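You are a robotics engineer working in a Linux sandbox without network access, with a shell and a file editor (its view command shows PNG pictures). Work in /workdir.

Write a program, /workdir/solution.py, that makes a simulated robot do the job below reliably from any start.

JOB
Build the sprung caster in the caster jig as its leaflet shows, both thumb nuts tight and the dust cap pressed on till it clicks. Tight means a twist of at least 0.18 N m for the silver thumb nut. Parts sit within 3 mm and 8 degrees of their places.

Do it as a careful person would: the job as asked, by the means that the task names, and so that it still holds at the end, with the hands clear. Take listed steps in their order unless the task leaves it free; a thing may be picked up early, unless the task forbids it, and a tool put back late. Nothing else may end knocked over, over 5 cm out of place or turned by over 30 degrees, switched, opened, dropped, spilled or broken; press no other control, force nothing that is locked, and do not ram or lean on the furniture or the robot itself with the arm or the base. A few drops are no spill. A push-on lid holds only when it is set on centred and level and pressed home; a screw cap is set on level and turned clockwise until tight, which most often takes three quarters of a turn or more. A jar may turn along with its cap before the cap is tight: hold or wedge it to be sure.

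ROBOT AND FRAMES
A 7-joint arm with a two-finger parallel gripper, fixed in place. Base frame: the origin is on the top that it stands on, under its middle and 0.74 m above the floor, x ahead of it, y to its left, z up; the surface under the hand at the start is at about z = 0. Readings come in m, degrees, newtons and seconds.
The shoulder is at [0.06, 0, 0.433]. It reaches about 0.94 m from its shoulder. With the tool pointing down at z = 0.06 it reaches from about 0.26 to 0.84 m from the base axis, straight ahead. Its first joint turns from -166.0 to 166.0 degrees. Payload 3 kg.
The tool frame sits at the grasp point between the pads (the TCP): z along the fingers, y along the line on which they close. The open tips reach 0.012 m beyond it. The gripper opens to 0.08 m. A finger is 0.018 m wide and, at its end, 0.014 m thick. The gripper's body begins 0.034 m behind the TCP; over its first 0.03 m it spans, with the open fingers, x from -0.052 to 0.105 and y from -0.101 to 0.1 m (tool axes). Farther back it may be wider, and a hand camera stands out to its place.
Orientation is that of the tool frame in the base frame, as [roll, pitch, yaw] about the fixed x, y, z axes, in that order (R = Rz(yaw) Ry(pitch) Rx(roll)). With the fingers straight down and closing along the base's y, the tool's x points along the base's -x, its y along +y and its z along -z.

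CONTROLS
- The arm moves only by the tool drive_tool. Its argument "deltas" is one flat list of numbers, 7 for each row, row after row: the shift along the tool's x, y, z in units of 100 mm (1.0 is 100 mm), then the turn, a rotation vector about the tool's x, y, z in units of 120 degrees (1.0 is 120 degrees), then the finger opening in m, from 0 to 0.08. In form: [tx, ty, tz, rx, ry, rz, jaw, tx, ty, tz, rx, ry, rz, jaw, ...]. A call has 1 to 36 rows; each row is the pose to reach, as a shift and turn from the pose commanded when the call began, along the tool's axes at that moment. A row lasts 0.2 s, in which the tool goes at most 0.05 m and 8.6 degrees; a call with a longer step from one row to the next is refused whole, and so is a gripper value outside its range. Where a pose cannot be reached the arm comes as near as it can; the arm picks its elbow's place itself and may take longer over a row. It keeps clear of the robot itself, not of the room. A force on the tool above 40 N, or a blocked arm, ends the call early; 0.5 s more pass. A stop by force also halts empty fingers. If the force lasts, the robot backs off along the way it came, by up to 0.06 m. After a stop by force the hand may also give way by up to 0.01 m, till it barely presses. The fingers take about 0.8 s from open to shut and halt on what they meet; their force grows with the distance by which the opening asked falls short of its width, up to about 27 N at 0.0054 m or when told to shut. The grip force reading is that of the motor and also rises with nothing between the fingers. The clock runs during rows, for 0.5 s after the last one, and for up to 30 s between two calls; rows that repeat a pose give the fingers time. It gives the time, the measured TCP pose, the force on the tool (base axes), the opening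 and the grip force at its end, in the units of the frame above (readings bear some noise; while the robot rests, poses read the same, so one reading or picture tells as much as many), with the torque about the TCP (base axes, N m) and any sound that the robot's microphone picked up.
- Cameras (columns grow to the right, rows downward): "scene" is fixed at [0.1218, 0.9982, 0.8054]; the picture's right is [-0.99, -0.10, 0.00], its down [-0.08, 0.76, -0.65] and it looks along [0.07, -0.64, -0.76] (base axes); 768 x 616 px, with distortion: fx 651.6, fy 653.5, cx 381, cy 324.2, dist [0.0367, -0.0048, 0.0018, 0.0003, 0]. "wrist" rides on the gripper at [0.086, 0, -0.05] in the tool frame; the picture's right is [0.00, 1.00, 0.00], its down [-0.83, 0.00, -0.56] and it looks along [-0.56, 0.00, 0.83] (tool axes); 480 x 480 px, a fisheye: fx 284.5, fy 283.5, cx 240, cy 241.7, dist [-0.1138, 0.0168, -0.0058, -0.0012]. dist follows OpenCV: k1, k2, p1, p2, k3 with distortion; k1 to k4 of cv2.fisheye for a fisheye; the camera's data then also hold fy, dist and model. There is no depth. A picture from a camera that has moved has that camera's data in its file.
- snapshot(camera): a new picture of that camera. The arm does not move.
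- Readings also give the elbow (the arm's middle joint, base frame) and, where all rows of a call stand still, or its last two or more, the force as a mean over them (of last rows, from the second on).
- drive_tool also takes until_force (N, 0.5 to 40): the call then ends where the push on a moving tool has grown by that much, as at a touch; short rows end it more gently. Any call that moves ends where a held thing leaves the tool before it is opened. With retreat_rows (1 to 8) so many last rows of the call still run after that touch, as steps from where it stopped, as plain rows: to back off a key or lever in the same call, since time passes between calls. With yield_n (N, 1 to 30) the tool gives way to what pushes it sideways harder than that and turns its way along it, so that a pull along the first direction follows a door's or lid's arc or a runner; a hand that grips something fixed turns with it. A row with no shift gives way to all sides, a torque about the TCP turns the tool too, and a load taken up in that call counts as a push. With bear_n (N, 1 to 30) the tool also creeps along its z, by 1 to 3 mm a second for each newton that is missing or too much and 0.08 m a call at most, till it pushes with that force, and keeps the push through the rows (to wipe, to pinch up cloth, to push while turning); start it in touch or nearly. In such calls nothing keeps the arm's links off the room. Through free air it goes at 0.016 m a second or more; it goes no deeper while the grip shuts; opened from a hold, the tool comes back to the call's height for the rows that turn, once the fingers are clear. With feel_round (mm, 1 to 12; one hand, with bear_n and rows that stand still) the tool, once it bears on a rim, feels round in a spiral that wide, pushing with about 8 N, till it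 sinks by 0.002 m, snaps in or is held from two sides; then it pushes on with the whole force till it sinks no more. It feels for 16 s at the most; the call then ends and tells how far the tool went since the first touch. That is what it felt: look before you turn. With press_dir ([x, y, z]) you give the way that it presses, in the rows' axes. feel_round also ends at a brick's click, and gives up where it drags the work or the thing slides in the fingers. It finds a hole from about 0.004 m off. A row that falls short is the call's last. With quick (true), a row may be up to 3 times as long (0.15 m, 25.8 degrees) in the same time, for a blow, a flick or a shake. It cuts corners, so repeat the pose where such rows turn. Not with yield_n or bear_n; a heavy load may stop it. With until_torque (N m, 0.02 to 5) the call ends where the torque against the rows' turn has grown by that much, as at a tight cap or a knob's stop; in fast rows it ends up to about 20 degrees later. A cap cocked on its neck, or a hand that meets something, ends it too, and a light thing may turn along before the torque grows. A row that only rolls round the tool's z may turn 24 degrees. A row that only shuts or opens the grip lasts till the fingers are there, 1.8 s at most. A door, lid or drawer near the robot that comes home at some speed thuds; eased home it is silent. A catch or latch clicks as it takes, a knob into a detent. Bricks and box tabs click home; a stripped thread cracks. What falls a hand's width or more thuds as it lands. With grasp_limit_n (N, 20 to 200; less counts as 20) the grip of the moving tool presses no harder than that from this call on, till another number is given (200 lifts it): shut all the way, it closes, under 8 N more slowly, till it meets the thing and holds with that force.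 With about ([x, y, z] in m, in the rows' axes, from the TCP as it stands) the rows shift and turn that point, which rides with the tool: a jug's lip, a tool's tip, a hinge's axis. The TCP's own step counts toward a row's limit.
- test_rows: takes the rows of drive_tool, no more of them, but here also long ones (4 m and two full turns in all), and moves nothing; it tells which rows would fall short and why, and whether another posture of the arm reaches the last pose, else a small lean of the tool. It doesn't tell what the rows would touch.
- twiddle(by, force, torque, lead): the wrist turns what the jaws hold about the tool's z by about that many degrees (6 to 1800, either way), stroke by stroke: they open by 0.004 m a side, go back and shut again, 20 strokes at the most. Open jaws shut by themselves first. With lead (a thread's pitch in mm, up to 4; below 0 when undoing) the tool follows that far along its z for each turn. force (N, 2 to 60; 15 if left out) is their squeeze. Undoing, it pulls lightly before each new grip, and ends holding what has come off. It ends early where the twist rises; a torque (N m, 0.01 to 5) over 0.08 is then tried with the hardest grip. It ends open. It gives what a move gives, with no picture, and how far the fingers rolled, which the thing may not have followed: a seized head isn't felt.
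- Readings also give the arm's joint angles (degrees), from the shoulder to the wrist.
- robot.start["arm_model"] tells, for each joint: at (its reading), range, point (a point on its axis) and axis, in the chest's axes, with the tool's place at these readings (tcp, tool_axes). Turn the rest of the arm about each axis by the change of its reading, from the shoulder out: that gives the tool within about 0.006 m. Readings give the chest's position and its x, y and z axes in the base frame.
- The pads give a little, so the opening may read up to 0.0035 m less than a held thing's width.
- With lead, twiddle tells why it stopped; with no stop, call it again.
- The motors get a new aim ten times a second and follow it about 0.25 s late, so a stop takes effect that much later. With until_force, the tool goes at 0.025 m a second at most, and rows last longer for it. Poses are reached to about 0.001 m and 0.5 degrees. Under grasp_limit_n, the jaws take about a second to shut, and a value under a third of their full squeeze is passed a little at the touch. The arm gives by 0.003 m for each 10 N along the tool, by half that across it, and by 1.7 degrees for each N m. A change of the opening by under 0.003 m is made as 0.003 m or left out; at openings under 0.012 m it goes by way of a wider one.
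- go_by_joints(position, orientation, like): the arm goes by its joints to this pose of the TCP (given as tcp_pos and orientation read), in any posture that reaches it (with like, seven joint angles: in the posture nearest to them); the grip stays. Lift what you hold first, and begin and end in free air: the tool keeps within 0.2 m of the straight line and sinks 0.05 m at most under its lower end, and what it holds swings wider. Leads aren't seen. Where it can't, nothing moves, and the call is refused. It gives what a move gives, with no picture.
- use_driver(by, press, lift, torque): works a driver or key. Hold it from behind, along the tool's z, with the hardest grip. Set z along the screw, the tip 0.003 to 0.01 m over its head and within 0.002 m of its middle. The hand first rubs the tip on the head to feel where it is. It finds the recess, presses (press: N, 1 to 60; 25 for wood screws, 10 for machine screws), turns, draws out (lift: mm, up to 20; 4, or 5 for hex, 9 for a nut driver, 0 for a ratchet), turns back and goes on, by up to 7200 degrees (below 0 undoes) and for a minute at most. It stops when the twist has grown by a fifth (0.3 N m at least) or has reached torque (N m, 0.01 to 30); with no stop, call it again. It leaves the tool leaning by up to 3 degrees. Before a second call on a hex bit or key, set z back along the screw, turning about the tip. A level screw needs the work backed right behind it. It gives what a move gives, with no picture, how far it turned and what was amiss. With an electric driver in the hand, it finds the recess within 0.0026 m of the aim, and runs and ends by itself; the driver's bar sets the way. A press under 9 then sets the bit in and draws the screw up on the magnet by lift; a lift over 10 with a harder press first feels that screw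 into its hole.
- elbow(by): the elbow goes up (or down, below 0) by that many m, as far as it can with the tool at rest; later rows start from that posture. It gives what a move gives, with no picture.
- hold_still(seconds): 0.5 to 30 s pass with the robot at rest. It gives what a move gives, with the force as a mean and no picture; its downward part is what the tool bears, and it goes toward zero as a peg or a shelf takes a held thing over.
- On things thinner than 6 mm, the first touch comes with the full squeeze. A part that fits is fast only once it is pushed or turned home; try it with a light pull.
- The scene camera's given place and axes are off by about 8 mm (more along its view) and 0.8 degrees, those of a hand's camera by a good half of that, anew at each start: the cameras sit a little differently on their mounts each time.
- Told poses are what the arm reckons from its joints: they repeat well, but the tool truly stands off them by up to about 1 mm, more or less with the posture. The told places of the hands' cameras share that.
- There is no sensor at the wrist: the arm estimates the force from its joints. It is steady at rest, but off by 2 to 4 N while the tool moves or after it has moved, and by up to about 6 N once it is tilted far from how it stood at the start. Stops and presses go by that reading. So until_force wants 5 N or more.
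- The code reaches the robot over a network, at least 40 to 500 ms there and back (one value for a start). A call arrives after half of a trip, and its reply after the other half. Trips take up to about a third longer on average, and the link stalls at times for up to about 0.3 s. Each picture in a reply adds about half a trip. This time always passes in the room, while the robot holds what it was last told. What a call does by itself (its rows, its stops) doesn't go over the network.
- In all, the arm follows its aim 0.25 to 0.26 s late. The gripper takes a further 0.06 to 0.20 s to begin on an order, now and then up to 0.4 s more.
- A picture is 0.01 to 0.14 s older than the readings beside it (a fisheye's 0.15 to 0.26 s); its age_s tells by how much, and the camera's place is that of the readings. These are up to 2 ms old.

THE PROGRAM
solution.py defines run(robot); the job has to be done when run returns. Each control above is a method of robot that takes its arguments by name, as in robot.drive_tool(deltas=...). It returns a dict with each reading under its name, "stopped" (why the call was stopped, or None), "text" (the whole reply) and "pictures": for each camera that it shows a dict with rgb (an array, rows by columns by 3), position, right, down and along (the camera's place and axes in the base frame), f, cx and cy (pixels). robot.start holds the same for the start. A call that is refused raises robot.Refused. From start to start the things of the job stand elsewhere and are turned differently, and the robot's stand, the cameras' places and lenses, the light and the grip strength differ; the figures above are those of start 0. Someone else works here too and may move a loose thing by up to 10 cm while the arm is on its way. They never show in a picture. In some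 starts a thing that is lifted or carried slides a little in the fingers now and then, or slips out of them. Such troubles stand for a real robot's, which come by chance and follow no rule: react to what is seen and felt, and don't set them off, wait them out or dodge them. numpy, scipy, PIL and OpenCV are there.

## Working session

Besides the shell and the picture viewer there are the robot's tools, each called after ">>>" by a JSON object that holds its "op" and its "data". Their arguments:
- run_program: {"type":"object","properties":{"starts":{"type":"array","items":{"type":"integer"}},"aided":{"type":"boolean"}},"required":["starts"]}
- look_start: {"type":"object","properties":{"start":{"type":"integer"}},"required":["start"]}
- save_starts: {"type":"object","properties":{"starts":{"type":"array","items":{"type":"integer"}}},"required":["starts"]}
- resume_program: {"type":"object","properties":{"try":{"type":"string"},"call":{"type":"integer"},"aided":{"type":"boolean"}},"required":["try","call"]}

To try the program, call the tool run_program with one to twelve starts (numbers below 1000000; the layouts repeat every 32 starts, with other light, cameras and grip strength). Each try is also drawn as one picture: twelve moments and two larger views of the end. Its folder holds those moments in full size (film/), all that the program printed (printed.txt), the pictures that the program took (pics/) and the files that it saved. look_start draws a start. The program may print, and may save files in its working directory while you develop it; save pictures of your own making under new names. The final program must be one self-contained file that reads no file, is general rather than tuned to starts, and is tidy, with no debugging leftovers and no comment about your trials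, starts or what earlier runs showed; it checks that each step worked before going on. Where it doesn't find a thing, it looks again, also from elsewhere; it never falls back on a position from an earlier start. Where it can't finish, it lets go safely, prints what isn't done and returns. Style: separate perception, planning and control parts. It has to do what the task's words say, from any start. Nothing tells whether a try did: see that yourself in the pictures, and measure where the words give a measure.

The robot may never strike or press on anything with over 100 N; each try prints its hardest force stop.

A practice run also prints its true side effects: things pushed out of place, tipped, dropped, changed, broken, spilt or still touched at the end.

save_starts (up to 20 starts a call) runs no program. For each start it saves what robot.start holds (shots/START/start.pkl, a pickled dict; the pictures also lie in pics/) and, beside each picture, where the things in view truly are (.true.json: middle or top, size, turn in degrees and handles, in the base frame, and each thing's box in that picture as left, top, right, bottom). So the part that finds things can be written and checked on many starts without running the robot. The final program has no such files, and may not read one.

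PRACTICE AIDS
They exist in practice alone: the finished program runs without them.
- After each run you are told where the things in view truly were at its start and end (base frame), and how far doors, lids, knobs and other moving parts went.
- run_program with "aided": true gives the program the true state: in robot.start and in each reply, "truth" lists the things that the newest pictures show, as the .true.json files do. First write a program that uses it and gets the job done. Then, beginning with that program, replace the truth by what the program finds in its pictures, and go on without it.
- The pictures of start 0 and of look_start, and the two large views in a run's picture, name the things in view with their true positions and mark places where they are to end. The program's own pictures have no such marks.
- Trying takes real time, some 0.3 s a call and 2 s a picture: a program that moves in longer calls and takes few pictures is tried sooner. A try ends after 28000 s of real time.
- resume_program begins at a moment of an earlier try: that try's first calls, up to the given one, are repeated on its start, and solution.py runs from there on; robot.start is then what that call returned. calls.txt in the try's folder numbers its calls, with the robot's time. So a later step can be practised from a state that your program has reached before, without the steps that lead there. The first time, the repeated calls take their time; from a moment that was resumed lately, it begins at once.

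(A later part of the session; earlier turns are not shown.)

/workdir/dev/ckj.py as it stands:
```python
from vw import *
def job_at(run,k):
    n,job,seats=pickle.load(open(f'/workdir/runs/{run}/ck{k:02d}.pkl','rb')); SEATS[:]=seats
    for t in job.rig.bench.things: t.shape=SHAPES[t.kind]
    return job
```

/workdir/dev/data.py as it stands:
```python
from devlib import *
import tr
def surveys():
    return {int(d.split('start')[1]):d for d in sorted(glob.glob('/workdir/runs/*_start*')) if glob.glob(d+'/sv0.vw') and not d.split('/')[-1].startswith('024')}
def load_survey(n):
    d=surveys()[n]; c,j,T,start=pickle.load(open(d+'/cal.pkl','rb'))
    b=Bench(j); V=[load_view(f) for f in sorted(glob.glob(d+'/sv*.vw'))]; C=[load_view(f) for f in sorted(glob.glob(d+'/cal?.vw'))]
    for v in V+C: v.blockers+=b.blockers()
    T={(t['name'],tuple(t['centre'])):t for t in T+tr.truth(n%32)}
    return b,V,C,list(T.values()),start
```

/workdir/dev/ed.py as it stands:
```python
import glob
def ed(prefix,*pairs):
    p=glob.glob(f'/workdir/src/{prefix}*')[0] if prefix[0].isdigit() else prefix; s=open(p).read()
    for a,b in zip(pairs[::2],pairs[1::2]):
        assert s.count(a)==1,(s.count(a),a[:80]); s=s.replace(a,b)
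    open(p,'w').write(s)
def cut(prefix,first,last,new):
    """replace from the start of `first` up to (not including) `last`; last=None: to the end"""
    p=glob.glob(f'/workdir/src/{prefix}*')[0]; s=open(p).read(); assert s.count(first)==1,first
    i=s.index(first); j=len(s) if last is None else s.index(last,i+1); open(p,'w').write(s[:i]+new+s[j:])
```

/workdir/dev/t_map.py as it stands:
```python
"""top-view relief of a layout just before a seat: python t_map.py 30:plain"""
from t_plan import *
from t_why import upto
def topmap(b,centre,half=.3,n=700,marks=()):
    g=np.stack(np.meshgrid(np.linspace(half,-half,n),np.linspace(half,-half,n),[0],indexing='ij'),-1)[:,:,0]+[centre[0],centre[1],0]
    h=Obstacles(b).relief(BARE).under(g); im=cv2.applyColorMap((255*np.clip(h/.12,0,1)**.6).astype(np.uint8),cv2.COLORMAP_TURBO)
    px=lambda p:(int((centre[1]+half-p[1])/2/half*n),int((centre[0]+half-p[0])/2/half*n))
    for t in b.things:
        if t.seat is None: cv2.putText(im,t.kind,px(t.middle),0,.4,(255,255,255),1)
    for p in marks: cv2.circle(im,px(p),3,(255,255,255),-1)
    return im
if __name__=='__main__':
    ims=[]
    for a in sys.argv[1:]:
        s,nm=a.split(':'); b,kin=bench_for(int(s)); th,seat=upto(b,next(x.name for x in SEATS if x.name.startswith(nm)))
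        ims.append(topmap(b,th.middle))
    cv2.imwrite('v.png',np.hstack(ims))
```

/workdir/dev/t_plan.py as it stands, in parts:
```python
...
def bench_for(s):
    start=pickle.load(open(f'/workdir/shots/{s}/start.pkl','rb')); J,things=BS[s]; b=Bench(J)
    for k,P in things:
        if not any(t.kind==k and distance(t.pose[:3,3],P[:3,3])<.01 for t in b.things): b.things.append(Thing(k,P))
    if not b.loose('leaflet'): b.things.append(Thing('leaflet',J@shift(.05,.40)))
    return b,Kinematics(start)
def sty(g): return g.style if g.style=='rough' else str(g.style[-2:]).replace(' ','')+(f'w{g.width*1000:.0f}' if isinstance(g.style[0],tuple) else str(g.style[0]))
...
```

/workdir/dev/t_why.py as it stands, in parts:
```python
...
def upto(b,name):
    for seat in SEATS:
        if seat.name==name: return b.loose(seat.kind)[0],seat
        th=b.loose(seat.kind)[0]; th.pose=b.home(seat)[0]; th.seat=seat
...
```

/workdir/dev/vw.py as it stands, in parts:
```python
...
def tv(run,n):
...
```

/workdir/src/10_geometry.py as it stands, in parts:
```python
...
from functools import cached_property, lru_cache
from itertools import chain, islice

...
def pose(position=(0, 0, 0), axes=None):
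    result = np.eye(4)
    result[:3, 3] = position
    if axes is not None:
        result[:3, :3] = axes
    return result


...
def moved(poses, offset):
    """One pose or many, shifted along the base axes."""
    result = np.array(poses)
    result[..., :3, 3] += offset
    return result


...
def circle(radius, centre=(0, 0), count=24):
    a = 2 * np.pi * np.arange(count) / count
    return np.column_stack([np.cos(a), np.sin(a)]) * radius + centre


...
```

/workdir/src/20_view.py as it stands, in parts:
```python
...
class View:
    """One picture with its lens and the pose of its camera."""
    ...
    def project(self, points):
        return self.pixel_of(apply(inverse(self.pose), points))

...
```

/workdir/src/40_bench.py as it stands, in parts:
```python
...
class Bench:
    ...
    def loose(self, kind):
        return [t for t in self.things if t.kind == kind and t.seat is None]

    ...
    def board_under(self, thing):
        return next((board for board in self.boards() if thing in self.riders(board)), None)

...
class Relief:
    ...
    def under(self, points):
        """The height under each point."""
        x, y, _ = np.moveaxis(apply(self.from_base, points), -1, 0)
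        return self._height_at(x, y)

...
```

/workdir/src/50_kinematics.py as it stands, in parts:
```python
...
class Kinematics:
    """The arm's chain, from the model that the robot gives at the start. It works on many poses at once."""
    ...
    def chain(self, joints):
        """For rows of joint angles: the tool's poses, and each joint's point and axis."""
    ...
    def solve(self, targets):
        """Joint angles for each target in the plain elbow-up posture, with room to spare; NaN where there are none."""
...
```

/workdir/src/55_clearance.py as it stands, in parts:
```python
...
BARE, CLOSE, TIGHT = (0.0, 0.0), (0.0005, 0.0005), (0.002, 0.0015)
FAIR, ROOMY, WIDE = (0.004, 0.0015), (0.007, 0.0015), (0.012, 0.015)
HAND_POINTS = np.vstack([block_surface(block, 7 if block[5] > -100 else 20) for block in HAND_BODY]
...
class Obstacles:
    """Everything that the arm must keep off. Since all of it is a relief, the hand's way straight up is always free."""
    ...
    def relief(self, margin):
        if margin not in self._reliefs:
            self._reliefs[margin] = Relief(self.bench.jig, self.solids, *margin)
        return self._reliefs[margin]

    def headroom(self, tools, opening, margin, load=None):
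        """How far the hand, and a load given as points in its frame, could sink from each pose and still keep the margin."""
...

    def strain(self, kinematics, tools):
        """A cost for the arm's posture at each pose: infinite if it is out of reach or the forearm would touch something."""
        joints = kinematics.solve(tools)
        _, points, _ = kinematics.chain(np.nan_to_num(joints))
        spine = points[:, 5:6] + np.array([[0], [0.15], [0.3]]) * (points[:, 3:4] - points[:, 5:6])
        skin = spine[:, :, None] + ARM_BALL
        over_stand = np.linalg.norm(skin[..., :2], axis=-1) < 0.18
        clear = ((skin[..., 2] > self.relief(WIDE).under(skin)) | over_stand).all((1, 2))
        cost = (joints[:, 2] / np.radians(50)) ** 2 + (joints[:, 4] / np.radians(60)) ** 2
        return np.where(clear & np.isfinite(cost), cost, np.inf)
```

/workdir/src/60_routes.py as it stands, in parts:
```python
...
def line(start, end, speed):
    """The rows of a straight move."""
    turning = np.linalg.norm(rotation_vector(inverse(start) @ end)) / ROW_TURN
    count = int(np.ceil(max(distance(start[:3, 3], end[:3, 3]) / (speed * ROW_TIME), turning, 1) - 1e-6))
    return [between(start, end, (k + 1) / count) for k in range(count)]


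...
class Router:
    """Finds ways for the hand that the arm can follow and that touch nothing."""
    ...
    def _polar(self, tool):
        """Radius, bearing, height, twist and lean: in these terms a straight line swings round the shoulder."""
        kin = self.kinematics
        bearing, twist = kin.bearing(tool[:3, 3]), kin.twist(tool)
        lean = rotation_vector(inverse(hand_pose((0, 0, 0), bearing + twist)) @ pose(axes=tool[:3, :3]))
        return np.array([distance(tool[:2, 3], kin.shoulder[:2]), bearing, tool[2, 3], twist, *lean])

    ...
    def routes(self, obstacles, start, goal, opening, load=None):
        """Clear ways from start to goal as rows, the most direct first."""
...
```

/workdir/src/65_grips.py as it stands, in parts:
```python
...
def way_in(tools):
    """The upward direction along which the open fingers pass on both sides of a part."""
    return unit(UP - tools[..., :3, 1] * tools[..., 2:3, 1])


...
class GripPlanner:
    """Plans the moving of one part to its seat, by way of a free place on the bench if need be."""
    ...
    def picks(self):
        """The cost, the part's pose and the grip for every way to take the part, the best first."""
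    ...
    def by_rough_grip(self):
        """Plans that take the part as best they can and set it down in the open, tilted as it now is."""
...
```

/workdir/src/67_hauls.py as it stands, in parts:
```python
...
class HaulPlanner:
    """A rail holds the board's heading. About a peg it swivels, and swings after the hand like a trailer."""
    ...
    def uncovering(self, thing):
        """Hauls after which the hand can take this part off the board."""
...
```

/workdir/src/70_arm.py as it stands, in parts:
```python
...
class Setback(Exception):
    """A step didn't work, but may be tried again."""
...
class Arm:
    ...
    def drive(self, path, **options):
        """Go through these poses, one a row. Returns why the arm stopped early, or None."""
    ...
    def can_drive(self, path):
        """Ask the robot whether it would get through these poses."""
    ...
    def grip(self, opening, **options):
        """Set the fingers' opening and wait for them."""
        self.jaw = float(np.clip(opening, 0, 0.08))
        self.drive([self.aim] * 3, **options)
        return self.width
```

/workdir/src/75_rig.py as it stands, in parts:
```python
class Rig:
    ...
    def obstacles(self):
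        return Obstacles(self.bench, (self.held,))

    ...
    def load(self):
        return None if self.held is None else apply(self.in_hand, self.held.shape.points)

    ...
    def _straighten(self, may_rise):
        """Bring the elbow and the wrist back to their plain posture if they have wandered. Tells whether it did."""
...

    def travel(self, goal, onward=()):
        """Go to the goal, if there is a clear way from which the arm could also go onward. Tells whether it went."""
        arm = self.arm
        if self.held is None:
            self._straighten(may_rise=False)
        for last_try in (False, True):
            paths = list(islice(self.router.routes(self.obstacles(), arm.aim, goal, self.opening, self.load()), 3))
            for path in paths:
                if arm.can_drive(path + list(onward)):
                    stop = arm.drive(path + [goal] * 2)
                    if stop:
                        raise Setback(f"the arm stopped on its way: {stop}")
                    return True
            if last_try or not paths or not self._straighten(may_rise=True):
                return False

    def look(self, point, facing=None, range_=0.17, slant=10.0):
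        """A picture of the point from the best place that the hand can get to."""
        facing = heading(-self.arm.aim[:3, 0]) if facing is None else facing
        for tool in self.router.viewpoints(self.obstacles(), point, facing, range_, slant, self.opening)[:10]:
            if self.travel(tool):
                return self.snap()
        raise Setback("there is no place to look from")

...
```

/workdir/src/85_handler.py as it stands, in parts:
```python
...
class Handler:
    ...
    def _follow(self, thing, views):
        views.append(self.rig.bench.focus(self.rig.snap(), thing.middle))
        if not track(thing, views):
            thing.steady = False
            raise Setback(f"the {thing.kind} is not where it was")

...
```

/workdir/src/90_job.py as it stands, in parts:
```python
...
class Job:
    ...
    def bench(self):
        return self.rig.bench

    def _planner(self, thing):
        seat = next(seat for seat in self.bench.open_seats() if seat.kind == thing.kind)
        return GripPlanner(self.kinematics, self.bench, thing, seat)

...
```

```bash
cd /workdir/dev; W=220 ./lg 046_start305 '===== pivot nut' 14; echo; W=220 ./lg 046_start315 '===== plain leg' 14; echo; W=200 ./lg 046_start313 '===== bumper' 34
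```

```text
[440 t743] ===== pivot nut real 1413 cpu 115 peak 350MB now 182
[447 t759] inspect nut v443,447 d[-2.9 -2.6 -3.1] r[-59.6 -25.1 133.2] at [404. 758.3 7.8] steady True s0.59 TRUE[-1. -0.3 0.2] (22s)
[449 t773] drive stopped in row 25: the force on the tool passed its limit at 40 N (the F[-0.1 0.1 -0.8] w36.3 {} ['stops so far: 1, the hardest at 40 N'] 
[449 t773] travel !! the arm stopped on its way: stopped in row 25: the force on the tool passed its limit at 40 N (the readings are from after the stop); the commanded pose is now the measured one
[449 t773] grasp !! the arm stopped on its way: stopped in row 25: the force on the tool passed its limit at 40 N (the readings are from after the stop); the commanded pose is now the measured one
[449 t773] _make_way !! the arm stopped on its way: stopped in row 25: the force on the tool passed its limit at 40 N (the readings are from after the stop); the commanded pose is now the measured one
[452 t777] track_assembly v452 d[0.2 0.3 -0.] r[-0. -0. 0.] T 
[455 t782] track nut v455 True d[-0.2 0.4 -0.] r[-0.1 0.1 0.1] s0.75 TRUE[-0.9 -0.7 0.2] 
[455 t782] inspect nut v455 d[-0.2 0.4 -0.] r[-0.1 0.1 0.1] at [403.9 758.7 7.8] steady True s0.74 TRUE[-0.9 -0.7 0.2] 
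[458 t790] track nut v455,458 True d[-0. 0.3 0.1] r[-0.1 0.1 0.2] s0.68 TRUE[-0.8 -1. 0.1] 
[460 t795] _descend lag [-0.6 -0. 0.1] aim [0. 0. 0.] F[0.6 4.1 -0.6] 
[461 t795] track nut v455,458,461 True d[0. 0. 0.1] r[-0.1 0.1 0.2] s0.63 TRUE[-0.9 -1. 0.] 
[463 t797] track_in_hand v463 d[0.2 -0.6 0.] r[-0. 0. -0.] s0.70 TRUE[-0.8 -0.7 -0.1] tilt 1 
[463 t797] grasp nut True style rough w24.4 twist 127 lean 41 (19s)

[291 t433] ===== plain leg real 920 cpu 65 peak 300MB now 177
[294 t438] track_board narrow board v294 True d[-0.1 -0.5 0.] r[0. 0. -0.1] 
[294 t438] track plain leg v294 True d[-0.1 -0.1 0.] r[-0. -0. -0.3] s0.84 TRUE[-0.9 0.9 0.1] 
[294 t438] inspect plain leg v294 d[-0.2 -0.5 0.] r[-0. -0. -0.4] at [193.9 109.1 20.9] steady True s0.84 TRUE[-0.9 0.9 0.1] 
[298 t451] drive stopped in row 4: the arm was blocked (forearm on something outside); F[-0.2 -0.1 -1.5] w24.2 {'until_force': 10} ['hardest press of base, trunk or arm so far: 40 N'] 
[298 t451] _descend !! the hand was held up: stopped in row 4: the arm was blocked (forearm on something outside); the commanded pose is now the measured one
[301 t454] haul !! the hand was held up: stopped in row 4: the arm was blocked (forearm on something outside); the commanded pose is now the measured one
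[301 t454] _make_way !! the hand was held up: stopped in row 4: the arm was blocked (forearm on something outside); the commanded pose is now the measured one
[304 t459] track_assembly v304 d[0.5 0. 0.] r[0. 0. -0.4] T 
[308 t468] track_board narrow board v308 True d[-0.3 0.4 0.] r[0. 0. 0.] 
[308 t468] track plain leg v308 True d[-0.1 -0.1 0.1] r[-0. 0. 0.1] s0.85 TRUE[-0.5 0.6 -0.] 
[308 t468] inspect plain leg v308 d[-0.4 0.3 0.1] r[-0. 0. 0.1] at [193.5 109.4 21.] steady True s0.84 TRUE[-0.5 0.6 -0.] (10s)
[312 t482] _descend lag [-0. 0.1 0.2] aim [0. 0. 0.] F[-1.5 1.1 -1.4] 
[314 t485] drive force@8 F[-1.3 0.8 5.5] w11.1 {'until_force': 26} ['hardest press of base, trunk or arm so far: 40 N'] 

[259 t484] ===== bumper real 911 cpu 61 peak 300MB now 175
[265 t494] inspect bumper v262,265 d[0.3 -0.5 -0.] r[0. -0. 2.9] at [419.8 142.3 19.5] steady True s0.72 TRUE[0.2 1.7 0.5] (14s)
[268 t502] track bumper v262,265,268 True d[-0.1 0.2 -0.] r[-0.2 -0.1 1.8] s0.76 TRUE[0.3 1.4 0.5] 
[270 t507] _descend lag [-0.4 0.3 -0.1] aim [0. 0. 0.] F[-0.2 -0.3 1.1] 
[271 t507] track bumper v262,265,268,271 True d[0.2 -0. -0.3] r[-0. -0.2 -0.2] s0.76 TRUE[0.1 1.4 0.9] 
[273 t510] track_in_hand v273 d[0. -0.6 -0.] r[0.3 -0. -0.1] s0.79 TRUE[-0.6 0.9 0.9] 
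[273 t510] grasp bumper True style ('across', 0, 2) w21.2 twist -50 lean 0 (18s)
[277 t516] drive stopped in row 5: the held thing left the tool; the commanded pose is F[1.3 0.2 0.3] w0.0 {}  
[277 t516] travel !! the arm stopped on its way: stopped in row 5: the held thing left the tool; the commanded pose is now the measured one
[280 t522] _check_hold !! the bumper has slipped out of the fingers
[281 t522] track_assembly v281 d[-0.1 0.1 -0.] r[-0. -0. 0.2] T 
[281 t522] gap_in_seat bumper v281 gap -0.5 d[-0.1 -0. -0.5] r[-0. -0. -0.] s0.08 TRUE[-192.3 178.2 -41.6] tilt 90 
[285 t530] gap_in_seat bumper v281,285 gap -0.3 d[-0. -0.1 -0.3] r[-0. 0. -0.] s0.13 TRUE[-192.4 178.3 -41.8] tilt 90 
[288 t534] gap_in_seat bumper v281,285,288 gap -0.0 d[-0.1 -0.1 -0.] r[-0. 0. -0.] s0.18 TRUE[-192.3 178.3 -42.] tilt 90 
[301 t552] sightings bumper  
[358 t659] sightings bumper [(0.85, [283.0, 275.0, 11.0])] 
[364 t673] inspect bumper v361,364 d[0.2 -0.3 -0.1] r[-0.5 -5.3 0.1] at [283.5 274.4 10.8] tilt 90 steady True s0.85 TRUE[-0.5 1.6 0.2] tilt 90 (14s)
[364 t673] search bumper (165s)
[367 t678] track_assembly v367 d[0.1 -0.2 -0.] r[0. 0.1 -0.2] T 
[370 t682] track bumper v370 True d[0.3 0. 0.] r[0. 0. 0.1] s0.87 TRUE[-0.9 1.6 0.1] tilt 90 
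[370 t682] inspect bumper v370 d[0.3 0. 0.] r[0. 0. 0.1] at [283.9 274.4 10.9] tilt 90 steady True s0.86 TRUE[-0.9 1.6 0.1] tilt 90 
[373 t686] track bumper v370,373 True d[-0. 0.2 0.1] r[-0. 0. 0.1] s0.84 TRUE[-0.9 1.5 0.] tilt 90 
[376 t693] _descend lag [0.1 -0.2 -0.3] aim [0. 0.1 1.3] F[-0.7 -0.3 -0.2] 
[377 t693] track bumper v370,373,377 True d[0.1 -0. 0.6] r[-0. -0. -0.2] s0.82 TRUE[-1. 1.5 -0.5] tilt 90 
[379 t696] track_in_hand v379 d[0.7 -0.3 0.] r[0. -0. -0.1] s0.85 TRUE[0.1 2. -1.] tilt 90 
[379 t696] grasp bumper True style ('across', -50, 9) w20.9 twist 32 lean 40 (18s)
[384 t706] _look_at_load v384 d[-0.1 0. -0.8] r[0. -0.1 -0.] s0.79 
[384 t706] track_assembly v384 d[-0.1 0.4 -0.] r[-0.1 -0.1 0.5] T 
[386 t710] drive force@5 F[0.2 0.1 1.] w20.9 {'until_force': 8.0}  
[386 t710] push bumper False gap 46.8 short 0 twist -61 F[0.2 0.1 1.] 
[387 t722] drive stopped in row 3: it sank and bears again, or is held from two sides; F[0.4 -1.6 0.] w20.9 {'bear_n': 8, 'feel_round': 3, 'press_dir': [0.768478635724339, -0.004801636559020719, 0.639
[387 t722] _feel True gap -0.0 d[1.7 3.1 -46.8] r[-0.1 0.2 0.8] wrist_force: [0.4, -1.6, 0.0] | mean force: [0.08, 3.0, 4.12] | the tool went since the first touch: [0.002, 0.0024, 0.0] | stopped in r
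[388 t724] push bumper True gap 0.0 short 0 twist -60 F[0.5 -1.4 5.7] 
[392 t729] track_assembly v392 d[0.8 3.2 -0.1] r[-0.1 -0. 0.9] T 
```

```bash
cd /workdir/runs/046_start305; ls | head -30; ls film; sed -n 445,452p calls.txt; cd ../../dev; cat > t_a.py <<'E'
from ckj import *
from t_map import topmap
from t_why import culprit
run='046_start305'; job=job_at(run,11); R=Router(job.kinematics); b=job.bench; kin=job.kinematics
v=tv(run,452); th=b.loose('nut')[0]; th.pose=v.bench.loose('nut')[0].pose
a=tv(run,447).tool; print('from',R._polar(a).round(2),np.degrees(kin.solve(a)).round())
p=next(job._planner(th).by_rough_grip()); W=p.where@p.grip.tool; goal=moved(W,way_in(W)*HOVER); O=Obstacles(b)
for path in islice(R.routes(O,a,goal,p.grip.wide),1):
    P=np.array(path); J=np.degrees(kin.solve(P)); hw=O.headroom(P,p.grip.wide,WIDE); hb=O.headroom(P,p.grip.wide,BARE)
    for k in range(len(P)): print(k+1,(P[k,:3,3]*1000).round(),R._polar(P[k])[3:].round(),J[k].round(),round(hw[k]*1000),round(hb[k]*1000))
cv2.imwrite('v.png',topmap(b,th.middle,.4,700,P[:,:3,3]))
E
python t_a.py
```

```text
calls.txt
ck00.pkl
ck01.pkl
ck02.pkl
ck03.pkl
ck04.pkl
ck05.pkl
ck06.pkl
ck07.pkl
ck08.pkl
ck09.pkl
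ck10.pkl
ck11.pkl
ck12.pkl
ck13.pkl
film
film.png
log.txt
pics
printed.txt
solution.py
v002.pkl
v005.pkl
v008.pkl
v011.pkl
v014.pkl
v017.pkl
v020.pkl
v024.pkl
v027.pkl
00_0s.png
01_29s.png
02_76s.png
03_113s.png
04_164s.png
05_232s.png
06_292s.png
07_410s.png
08_567s.png
09_745s.png
10_829s.png
11_939s.png
445 752.2 s test_rows
446 758.6 s drive_tool
447 758.8 s snapshot
448 767.3 s test_rows
449 772.9 s drive_tool
450 773.3 s test_rows
451 777.2 s drive_tool
452 777.4 s snapshot
from [  0.83  65.02   0.14  34.29  -0.1  -14.9    0.  ] [[ 61.  72.   5.  50.   6.  47. -41.]]
1 [395. 720. 140.] [ 34.  -0. -15.  -0.] [ 60.  62.   6.  68.   6.  38. -42.] 7 22
2 [382. 691. 140.] [ 34.  -0. -15.  -0.] [ 59.  56.   6.  80.   7.  32. -43.] 7 51
3 [369. 663. 140.] [ 34.  -0. -15.  -0.] [ 58.  51.   7.  90.   8.  27. -44.] 36 63
4 [356. 634. 140.] [ 34.  -0. -15.  -0.] [ 57.  46.   8.  99.   8.  23. -45.] 48 66
5 [356. 634. 140.] [ 41.   1. -11.  -0.] [ 60.  47.   5.  96.   6.  29. -48.] 51 67
6 [355. 635. 140.] [48.  2. -7.  0.] [ 62.  47.   3.  94.   3.  33. -52.] 54 69
7 [355. 635. 140.] [55.  3. -2.  0.] [ 65.  48.   0.  92.   0.  36. -55.] 57 73
8 [355. 635. 140.] [61.  4.  2. -0.] [ 67.  48.  -2.  91.  -3.  38. -58.] 60 76
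9 [355. 635. 140.] [68.  4.  6.  0.] [ 70.  49.  -5.  90.  -6.  39. -62.] 62 79
10 [355. 635. 140.] [75.  5. 10. -0.] [ 73.  49.  -7.  91.  -9.  39. -65.] 65 83
11 [355. 635. 140.] [82.  6. 14.  0.] [ 76.  49. -10.  92. -13.  37. -68.] 71 113
12 [355. 635. 140.] [89.  7. 18. -0.] [ 79.  49. -13.  93. -16.  34. -70.] 97 112
13 [354. 635. 140.] [95.  8. 22.  0.] [ 83.  49. -17.  96. -19.  30. -72.] 96 111
14 [354. 635. 140.] [102.   9.  27.   0.] [ 88.  50. -22.  98. -22.  25. -74.] 95 110
15 [354. 635. 140.] [109.  10.  31.   0.] [ 93.  51. -28. 101. -24.  19. -75.] 95 110
16 [354. 635. 140.] [116.  11.  35.   0.] [ 99.  54. -35. 104. -24.  11. -77.] 94 109
17 [354. 635. 140.] [123.  12.  39.  -0.] [105.  58. -42. 107. -19.   1. -83.] 94 112
18 [368. 667. 140.] [123.  12.  39.  -0.] [100.  60. -39.  98. -19.   6. -84.] 98 120
19 [383. 698. 140.] [123.  12.  39.  -0.] [ 95.  63. -35.  89. -19.  11. -86.] 93 118
20 [397. 729. 140.] [123.  12.  39.  -0.] [ 89.  66. -31.  77. -19.  16. -89.] 10 115
21 [405. 746. 140.] [123.  12.  39.  -0.] [ 87.  69. -29.  70. -18.  20. -90.] 5 113
22 [405. 746. 105.] [123.  12.  39.  -0.] [ 86.  75. -30.  66. -16.  19. -90.] -30 78
23 [405. 746.  70.] [123.  12.  39.  -0.] [ 86.  80. -31.  61. -14.  19. -89.] -65 43
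24 [405. 746.  70.] [123.  12.  39.  -0.] [ 86.  80. -31.  61. -14.  19. -89.] -65 43
```

View /workdir/dev/v.png

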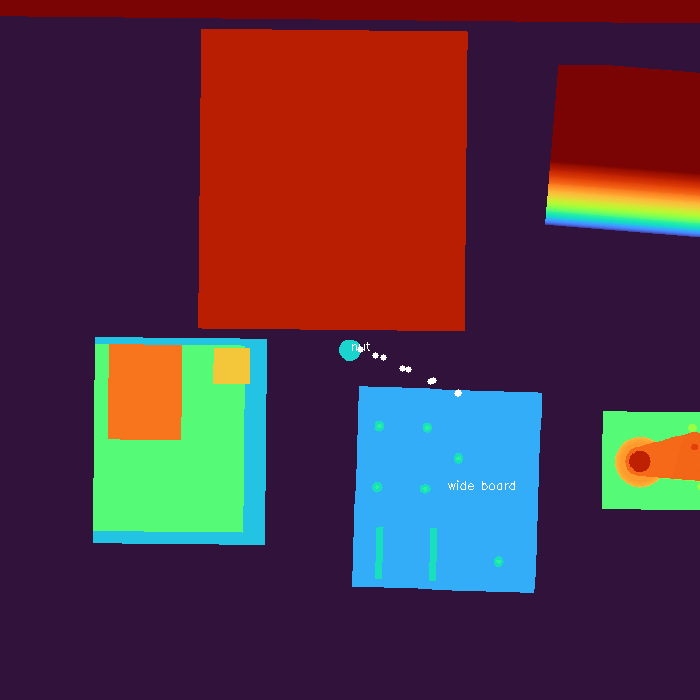

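```bash
cd /workdir/dev; sed -n '/===== plain leg/,$p' ../runs/046_start315/log.txt | head -24 | cut -c1-190; grep -l 'hardest press' ../runs/04*/log.txt; grep -h -m1 'arm was blocked' ../runs/04*/log.txt | cut -c1-220; cat > t_a.py <<'E'
from ckj import *
from t_map import topmap
run='046_start315'; job=job_at(run,9); R=Router(job.kinematics); b=job.bench; kin=job.kinematics
th=b.loose('plain leg')[0]; B=b.board_under(th); hs=HaulPlanner(kin,b,B).uncovering(th); h=hs[0]; W=B.pose@h.grip.tool
J=kin.solve(W); print((W[:3,3]*1000).round(),R._polar(W).round(2),np.degrees(J).round()); pts=kin.chain(J)[1][0]; print((pts*1000).round())
cv2.imwrite('v.png',topmap(b,np.array([.2,.1,0]),.3,600,[W[:3,3],pts[5],pts[6],pts[3]]))
E
python t_a.py
```

```text
[291 t433] ===== plain leg real 920 cpu 65 peak 300MB now 177
[294 t438] track_board narrow board v294 True d[-0.1 -0.5  0. ] r[ 0.   0.  -0.1] 
[294 t438] track plain leg v294 True d[-0.1 -0.1  0. ] r[-0.  -0.  -0.3] s0.84 TRUE[-0.9  0.9  0.1] tilt 0 
[294 t438] inspect plain leg v294 d[-0.2 -0.5  0. ] r[-0.  -0.  -0.4] at [193.9 109.1  20.9] tilt 0 steady True s0.84 TRUE[-0.9  0.9  0.1] tilt 0 
[298 t451] drive stopped in row 4: the arm was blocked (forearm on something outside);  F[-0.2 -0.1 -1.5] w24.2 {'until_force': 10}  ['hardest press of base, trunk or arm so far: 40 N'] 
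[298 t451] _descend !! the hand was held up: stopped in row 4: the arm was blocked (forearm on something outside); the commanded pose is now the measured one
[301 t454] haul !! the hand was held up: stopped in row 4: the arm was blocked (forearm on something outside); the commanded pose is now the measured one
[301 t454] _make_way !! the hand was held up: stopped in row 4: the arm was blocked (forearm on something outside); the commanded pose is now the measured one
[304 t459] track_assembly v304 d[0.5 0.  0. ] r[ 0.   0.  -0.4] T 
[305 t462] act go_by_joints None None z171.5 j7 81  
[305 t462] change_posture [ 91.  22. -31. 139.  28.  24.  61.] -> [ 56.  18.  -0. 140.  -0.  21.  81.] 
[308 t468] track_board narrow board v308 True d[-0.3  0.4  0. ] r[0. 0. 0.] 
[308 t468] track plain leg v308 True d[-0.1 -0.1  0.1] r[-0.   0.   0.1] s0.85 TRUE[-0.5  0.6 -0. ] tilt 0 
[308 t468] inspect plain leg v308 d[-0.4  0.3  0.1] r[-0.   0.   0.1] at [193.5 109.4  21. ] tilt 0 steady True s0.84 TRUE[-0.5  0.6 -0. ] tilt 0 (10s)
[312 t482] _descend lag [-0.   0.1  0.2] aim [0. 0. 0.] F[-1.5  1.1 -1.4] 
[314 t485] drive stopped in row 8: the force on the tool changed by as much as was aske F[-1.3  0.8  5.5] w11.1 {'until_force': 26}  ['hardest press of base, trunk or arm so far: 40 N'] 
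[317 t489] haul narrow board True w12 plan [109.7 111.    0. ] d[12.3 10.8  0. ] r[0.  0.  7.2] (22s)
[320 t492] track_board narrow board v320 True d[-1.6 -1.3 -0. ] r[ 0.   0.  -2.2] 
[320 t492] _make_way done (29s)
[321 t495] act go_by_joints None None z157.3 j7 17  
[321 t495] change_posture [-47.   2.  67. 171.  26.  20.  19.] -> [-17.   1.  38. 171.  30.  21.  17.] 
[324 t497] track_board narrow board v324 True d[0.1 0.1 0. ] r[0. 0. 0.] 
[324 t497] track plain leg v324 True d[-0.  -0.   0.1] r[0.1 0.1 0.3] s0.82 TRUE[-0.4 -0.1 -0.1] tilt 0 
[324 t497] inspect plain leg v324 d[0.  0.1 0.1] r[0.1 0.1 0.3] at [203.4 113.1  21.1] tilt 0 steady True s0.82 TRUE[-0.4 -0.1 -0.1] tilt 0 
../runs/046_start315/log.txt
[534 t1083] drive stopped in row 6: the arm was blocked; the commanded pose is now the m F[-1.5 -1.   1.1] w37.3 {'until_force': 10}  [] 
[298 t451] drive stopped in row 4: the arm was blocked (forearm on something outside);  F[-0.2 -0.1 -1.5] w24.2 {'until_force': 10}  ['hardest press of base, trunk or arm so far: 40 N'] 
[340.  22.  24.] [  0.28   4.42   0.02 -29.02   0.     0.    -0.  ] [[  5.  41.  -0. 162.  -0. -24.  29.]]
[[ 60.   0. 433.]
 [ 60.   0. 433.]
 [268.  16. 670.]
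 [330.  21. 616.]
 [252.  15. 231.]
 [252.  15. 231.]
 [340.  22. 124.]]
```

View /workdir/dev/v.png

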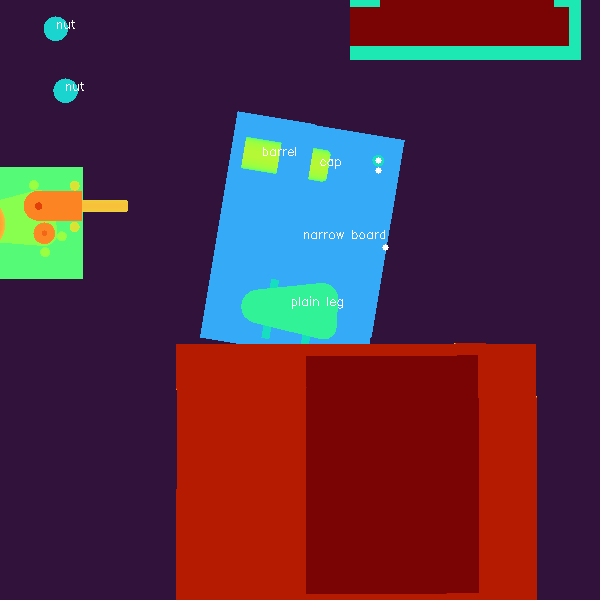

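```bash
cd /workdir/dev; cat > t_a.py <<'E'
from t_plan import *
ims=[]
for s in (0,5,17):
    st=pickle.load(open(f'/workdir/shots/{s}/start.pkl','rb')); kin=Kinematics(st); v=View(st['pictures']['scene'])
    _,P,A=kin.chain(np.radians([st['joint angles']])); P,A=P[0],A[0]; im=np.ascontiguousarray(v.rgb[:,:,::-1])
    print(s,A[5].round(2),P[5].round(2))
    px=lambda p:tuple(int(x) for x in v.project(p))
    cv2.line(im,px(P[5]),px(P[5]+.13*A[5]),(0,255,0),2); cv2.line(im,px(P[5]),px(P[5]-.13*A[5]),(0,0,255),2); cv2.circle(im,px(P[6]),3,(255,0,0),-1)
    c=px(P[5]); im=cv2.copyMakeBorder(im,200,200,200,200,0); ims.append(im[c[1]:c[1]+400,c[0]:c[0]+400])
cv2.imwrite('v.png',np.hstack(ims))
E
python t_a.py
```

```text
0 [-0.37  0.93 -0.  ] [0.38 0.13 0.5 ]
5 [-0.55  0.83  0.  ] [0.35 0.19 0.55]
17 [-0.75  0.66  0.  ] [0.32 0.29 0.56]Traceback (most recent call last):
  File "/workdir/dev/t_a.py", line 10, in <module>
    cv2.imwrite('v.png',np.hstack(ims))
    ~~~~~~~~~~~^^^^^^^^^^^^^^^^^^^^^^^^
cv2.error: OpenCV(4.12.0) /io/opencv/modules/imgcodecs/src/loadsave.cpp:1146: error: (-215:Assertion failed) !_img.empty() in function 'imwrite'
```

View /workdir/dev/v.png

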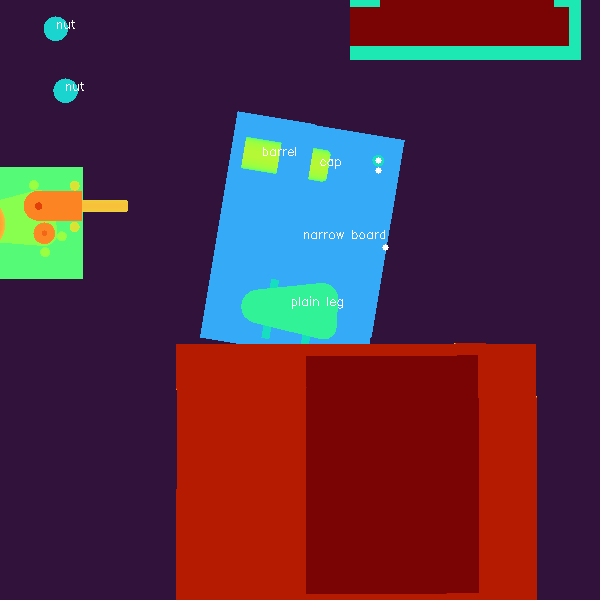

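View /workdir/runs/046_start315/film.png

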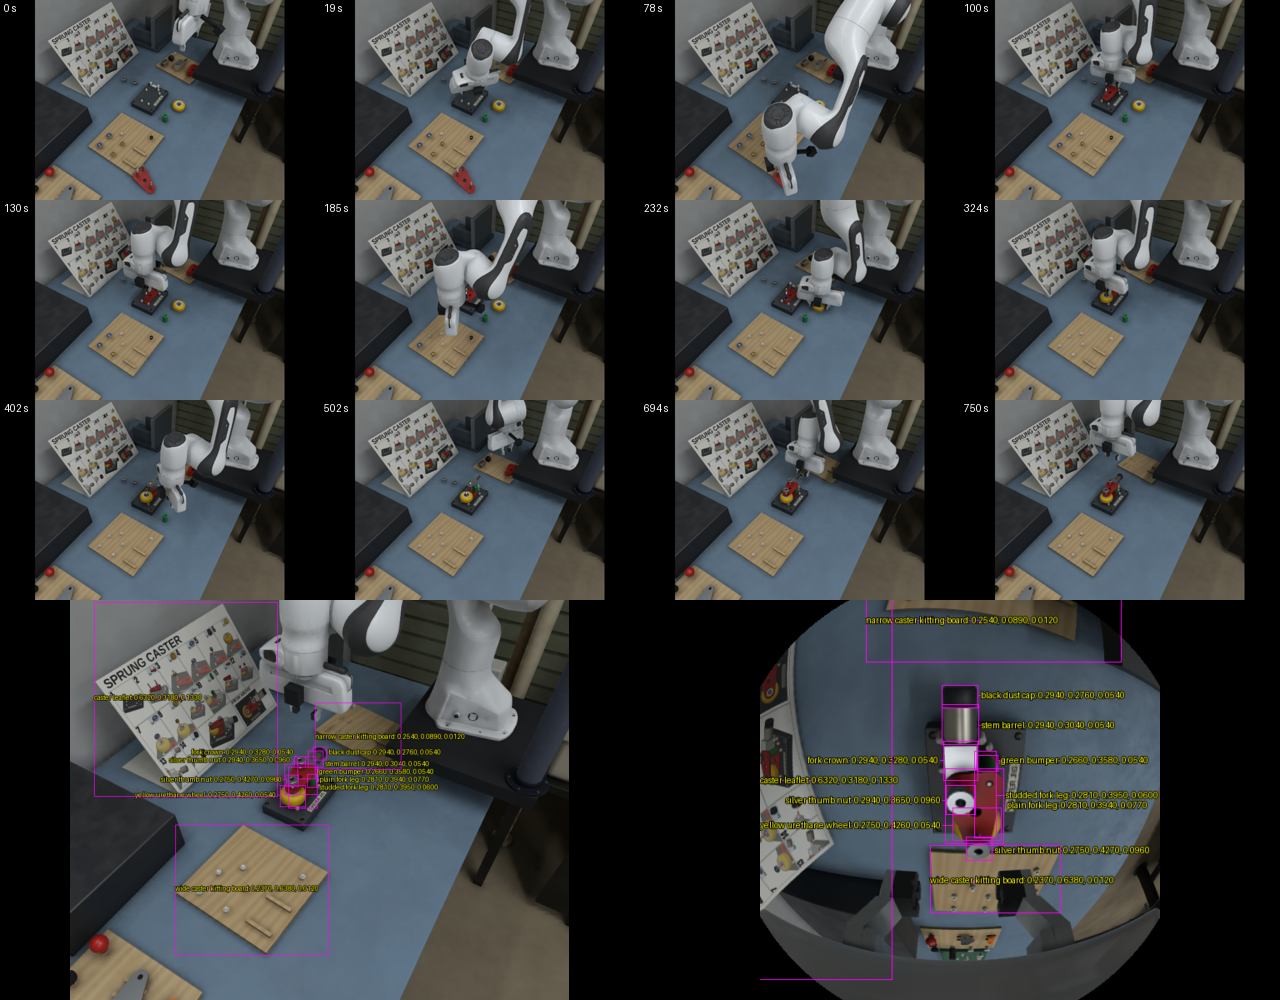

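```bash
cd /workdir/dev; python - <<'E'
from ed import *
cut('55','    def strain(self',None,'''    def forearm_is_clear(self, kinematics, joints, margin, shifts=0.0):
        """For rows of joint angles, whether the forearm and the strut on its left keep clear, if shifted so."""
        _, points, axes = kinematics.chain(joints)
        spine = points[:, 5:6] + np.array([[0], [0.15], [0.3]]) * (points[:, 3:4] - points[:, 5:6]) + shifts
        skin = np.concatenate([spine, spine + 0.05 * axes[:, 5:6]], 1)[:, :, None] + ARM_BALL
        over_stand = np.linalg.norm(skin[..., :2], axis=-1) < 0.18
        return ((skin[..., 2] > self.relief(margin).under(skin)) | over_stand).all((1, 2))

    def strain(self, kinematics, tools):
        """A cost for the arm's posture at each pose: infinite if it is out of reach or the forearm would touch something."""
        joints = kinematics.solve(tools)
        cost = (joints[:, 2] / np.radians(50)) ** 2 + (joints[:, 4] / np.radians(60)) ** 2
        return np.where(self.forearm_is_clear(kinematics, np.nan_to_num(joints), WIDE) & np.isfinite(cost), cost, np.inf)
''')
ed('55',"FAIR, ROOMY, WIDE = (0.004, 0.0015), (0.007, 0.0015), (0.012, 0.015)","FAIR, ROOMY, BRISK, WIDE = (0.004, 0.0015), (0.007, 0.0015), (0.009, 0.005), (0.012, 0.015)")
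ed('10',"from itertools import chain, islice","from itertools import groupby, islice")
cut('75','    def travel(self','    def look(self','''    def _follow(self, path):
        """Drive along the rows: briskly in the open, slowly and ready for a touch wherever things are near."""
        arm = self.arm
        near = self.obstacles().headroom([arm.aim, *path], self.opening, BRISK, self.load()) < 0
        for careful, steps in groupby(zip(near[:-1] | near[1:], path), key=lambda step: step[0]):
            rows = [row for _, row in steps]
            stop = arm.drive(rows + rows[-1:] * 2, **{"until_force": 15} if careful else {})
            if stop:
                raise Setback(f"the arm stopped on its way: {stop}")

    def _forearm_has_room(self, onward):
        """Tell whether the arm could go through these poses in the posture that it has now."""
        arm = self.arm
        shifts = np.reshape([(tool - arm.aim)[:3, 3] for tool in onward], (-1, 1, 3))
        return self.obstacles().forearm_is_clear(arm.kinematics, np.tile(arm.joints, (len(shifts), 1)), FAIR, shifts).all()

    def travel(self, goal, onward=()):
        """Go to the goal, if there is a clear way from which the arm could also go onward. Tells whether it is ready to."""
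        arm = self.arm
        if self.held is None:
            self._straighten(may_rise=False)
        for last_try in (False, True):
            paths = list(islice(self.router.routes(self.obstacles(), arm.aim, goal, self.opening, self.load()), 3))
            path = next((path for path in paths if arm.can_drive(path + list(onward))), None)
            if path is not None:
                self._follow(path)
                if not onward or self._forearm_has_room(onward):
                    return True
            if last_try or not paths or not self._straighten(may_rise=True):
                return False

''')
E
grep -n 'chain(' ../src/* | cut -c1-140; (python t_plan.py $(seq 0 2 31) > /tmp/p0.txt 2>&1 & python t_plan.py $(seq 1 2 31) > /tmp/p1.txt 2>&1; wait); sort -n /tmp/p0.txt /tmp/p1.txt | cut -c1-250
```

```text
../src/50_kinematics.py:26:    def chain(self, joints):
../src/50_kinematics.py:37:        tools, points, axes = self.chain(joints)
../src/55_clearance.py:61:        _, points, axes = kinematics.chain(joints)
../src/75_rig.py:40:            swaying = kinematics.chain(np.linspace(arm.joints, kinematics.solve(arm.aim)[0] if rise else plain, 9))[0]
0 studded leg:(0,0)w34 c3.6; plain leg:(-20,6)w49 c5.0; axle nut:park((0,11)-6,t0)(0,5)across c0.6; dust cap:(100,3)across c3.8 9s
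1 wheel:(-30,5)across c3.4; plain leg:(0,10.6)w52 c3.7; axle nut:park((0,11)-6,t0)(0,5)across c0.6; pivot nut:2srough(lean39 purchase8.5 skew6)(0,9)across c4.6 11s
2 axle nut:park((30,11)6,t0)(0,5)across c0.6 6s
3 axle nut:3srough(lean40 purchase6.0 skew4)(0,5)across c0.6; pivot nut:park((70,11)6,t20)(0,5)across c0.6 10s
4 pivot nut:park((-170,11)6,t180)park((-140,11)6,t110)park((80,5)across,t30)(0,5)across c0.6 9s
5 crown:park((-10,5)w30,t0)(0,5)w30 c0.6; axle nut:park((20,11)-6,t0)(0,5)across c0.6; pivot nut:park((10,11)-6,t0)(0,5)across c0.6; dust cap:park((-110,3)across,t90)(-90,3)across c0.7 6s
6 studded leg:(0,0)w8 c4.7 5s
7 studded leg:(-10,8)w72 c3.8 6s
8 studded leg:(20,0)w8 c6.2; crown:park((-20,5)w30,t0)(0,5)w30 c0.7; plain leg:(-30,8)w49 c3.0; dust cap:5srough(lean22 purchase8.0 skew0)(-90,3)across c0.7 11s
9 pivot nut:3srough(lean6 purchase7.0 skew0)(0,5)across c0.6; barrel:park((90,3)endways,t90)(80,3)across c1.8; dust cap:park((-90,6)endways,t90)(90,3)across c1.1 11s
10 pivot nut:park((-10,5)across,t0)(0,5)across c0.6 7s
11 studded leg:(0,0)w8 c4.8; plain leg:haul(w12 [44. 56.] n6 off45/15)3s (-10,6)w49 c4.0; back haul(w12 [-47. -60.] n6 off2/1)2s 12s
12 dust cap:park((-110,3)across,t90)(-90,3)across c0.6 5s
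13 pivot nut:park((10,5)across,t0)(0,5)across c0.6 7s
14 studded leg:(0,0)w8 c4.9 5s
15 pivot nut:park((-10,5)across,t0)(0,5)across c0.6 7s
16 early nut park((0,11)6,t0); plain leg:park((30,8)w36,t10)(0,10.6)w49 c1.2 6s
17 studded leg:(-10,0)w34 c4.6; crown:park((-30,5)w30,t0)(0,5)w30 c0.6; plain leg:haul(w12 [84. 77.] n8 off82/22)3s (-10,6)w49 c3.8; axle nut:3srough(lean41 purchase4.5 skew3)(0,5)across c0.6; back haul(w12 [-83. -76.] n8 off2/0)1s 15s
18 studded leg:(0,0)w34 c5.1; bumper:park((70,9)across,t10)(0,2)across c0.6; plain leg:park((-40,11.5)-8,t10)(0,10.6)w49 c1.8 7s
19 bumper:7srough(lean26 purchase8.5 skew8)(0,2)across c0.6 14s
20 studded leg:(0,0)w8 c6.0; barrel:(80,3)across c3.6; dust cap:park((-90,3)endways,t90)(90,3)across c1.1 8s
21 crown:park((10,3)w58,t0)(0,5)w30 c1.1; plain leg:haul(w12 [-97. -89.] n9 off122/14)1s (0,10.6)w52 c5.3; barrel:haul(w8 [-29.  -6.] n2 off145/14)2s park((90,3)endways,t90)(80,3)across c1.8; dust cap:park((-100,3)across,t90)(-90,3)across c0.6; back 
22 dust cap:haul(w8 [-59.   6.] n4 off59/0)9s (100,3)across c1.8; back haul(w8 [60.  0.] n4 off6/0)1s 15s
23 studded leg:(0,0)w72 c4.1; upper bearing:park((-20,11.5)across,t0)(0,10)across c0.9; plain leg:haul(w12 [103. -49.] n8 off97/18)3s (0,10.6)w49 c1.8; back haul(w12 [-99.  52.] n8 off3/2)2s 10s
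24 plain leg:0s**NONE0** at [ 0.204 -0.099  0.021]; axle nut:park((0,11)6,t0)(0,5)across c0.6; pivot nut:park((90,11)6,t50)park((40,5)across,t0)(0,5)across c0.6 10s
25 studded leg:(0,0)w8 c5.6; axle nut:park((-10,5)across,t0)(0,5)across c0.6 6s
26 studded leg:(10,0)w72 c3.9; crown:park((-10,5)w30,t0)(0,5)w30 c0.6; bumper:park((70,6)across,t10)(0,2)across c0.6; axle nut:park((40,9)across,t0)(0,5)across c0.6; dust cap:haul(w8 [-46.  38.] n4 off59/0)19s (100,3)across c1.9; back haul(w8 [ 46. -
27 crown:park((40,5)w30,t0)(0,5)w30 c0.6; plain leg:haul(w12 [103.  91.] n10 off86/30)2s (-10,6)w49 c4.1; back haul(w12 [-104.  -93.] n11 off4/1)2s 11s
28 studded leg:(-30,0)w8 c9.1 5s
29 studded leg:(0,0)w8 c4.8; axle nut:park((-20,11)-6,t0)(0,5)across c0.6; pivot nut:park((-10,5)across,t0)(0,5)across c0.6 11s
30 crown:park((40,5)w30,t0)(0,5)w30 c0.6; plain leg:park((30,8)w36,t10)(0,10.6)w49 c1.2; axle nut:park((10,5)across,t0)(0,5)across c0.6 9s
31 axle nut:park((-20,7)across,t0)(0,5)across c0.6; dust cap:park((-90,3)endways,t90)(90,3)across c1.1 7s
```

```bash
cd /workdir/dev; python t_why.py 24:plain; python t_map.py 24:plain; cat > t_a.py <<'E'
from t_why import *
b,kin=bench_for(24); th,seat=upto(b,'plain leg')
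real=Obstacles.forearm_is_clear
Obstacles.forearm_is_clear=lambda s,k,j,m,sh=0.:np.ones(len(j),bool)
P=GripPlanner(kin,b,th,seat); print(len(P.picks)); O=Obstacles(b)
def rep(W):
    J=kin.solve(W); _,p,a=kin.chain(J); print((W[:3,3]*1000).round(),np.degrees(J).round(),(p[0,5]*1000).round(),a[0,5].round(2),[bool(real(O,kin,J,m)[0]) for m in (BARE,FAIR,WIDE)])
for c,w,g in P.picks[:5]: print(sty(g),round(c,1)); rep(w@g.tool)
B=b.board_under(th); H=HaulPlanner(kin,b,B); hs=H.uncovering(th); print(len(hs))
for h in hs[:40:8]: print(h.shifts[-1]); rep(B.pose@h.grip.tool); rep(moved(B.pose@h.grip.tool,h.shifts[-1]))
E
python t_a.py
```

```text
24:plain: at [ 0.204 -0.099  0.021] jig[ 0.269 -0.061] r0.174 n602 free0 ik359 both0 +hover0 +arm0
    (-30,8)w36 twist-103 room-343.2 ('stand', [-10, -101, -34], [145, -1, 62])
0
0
```

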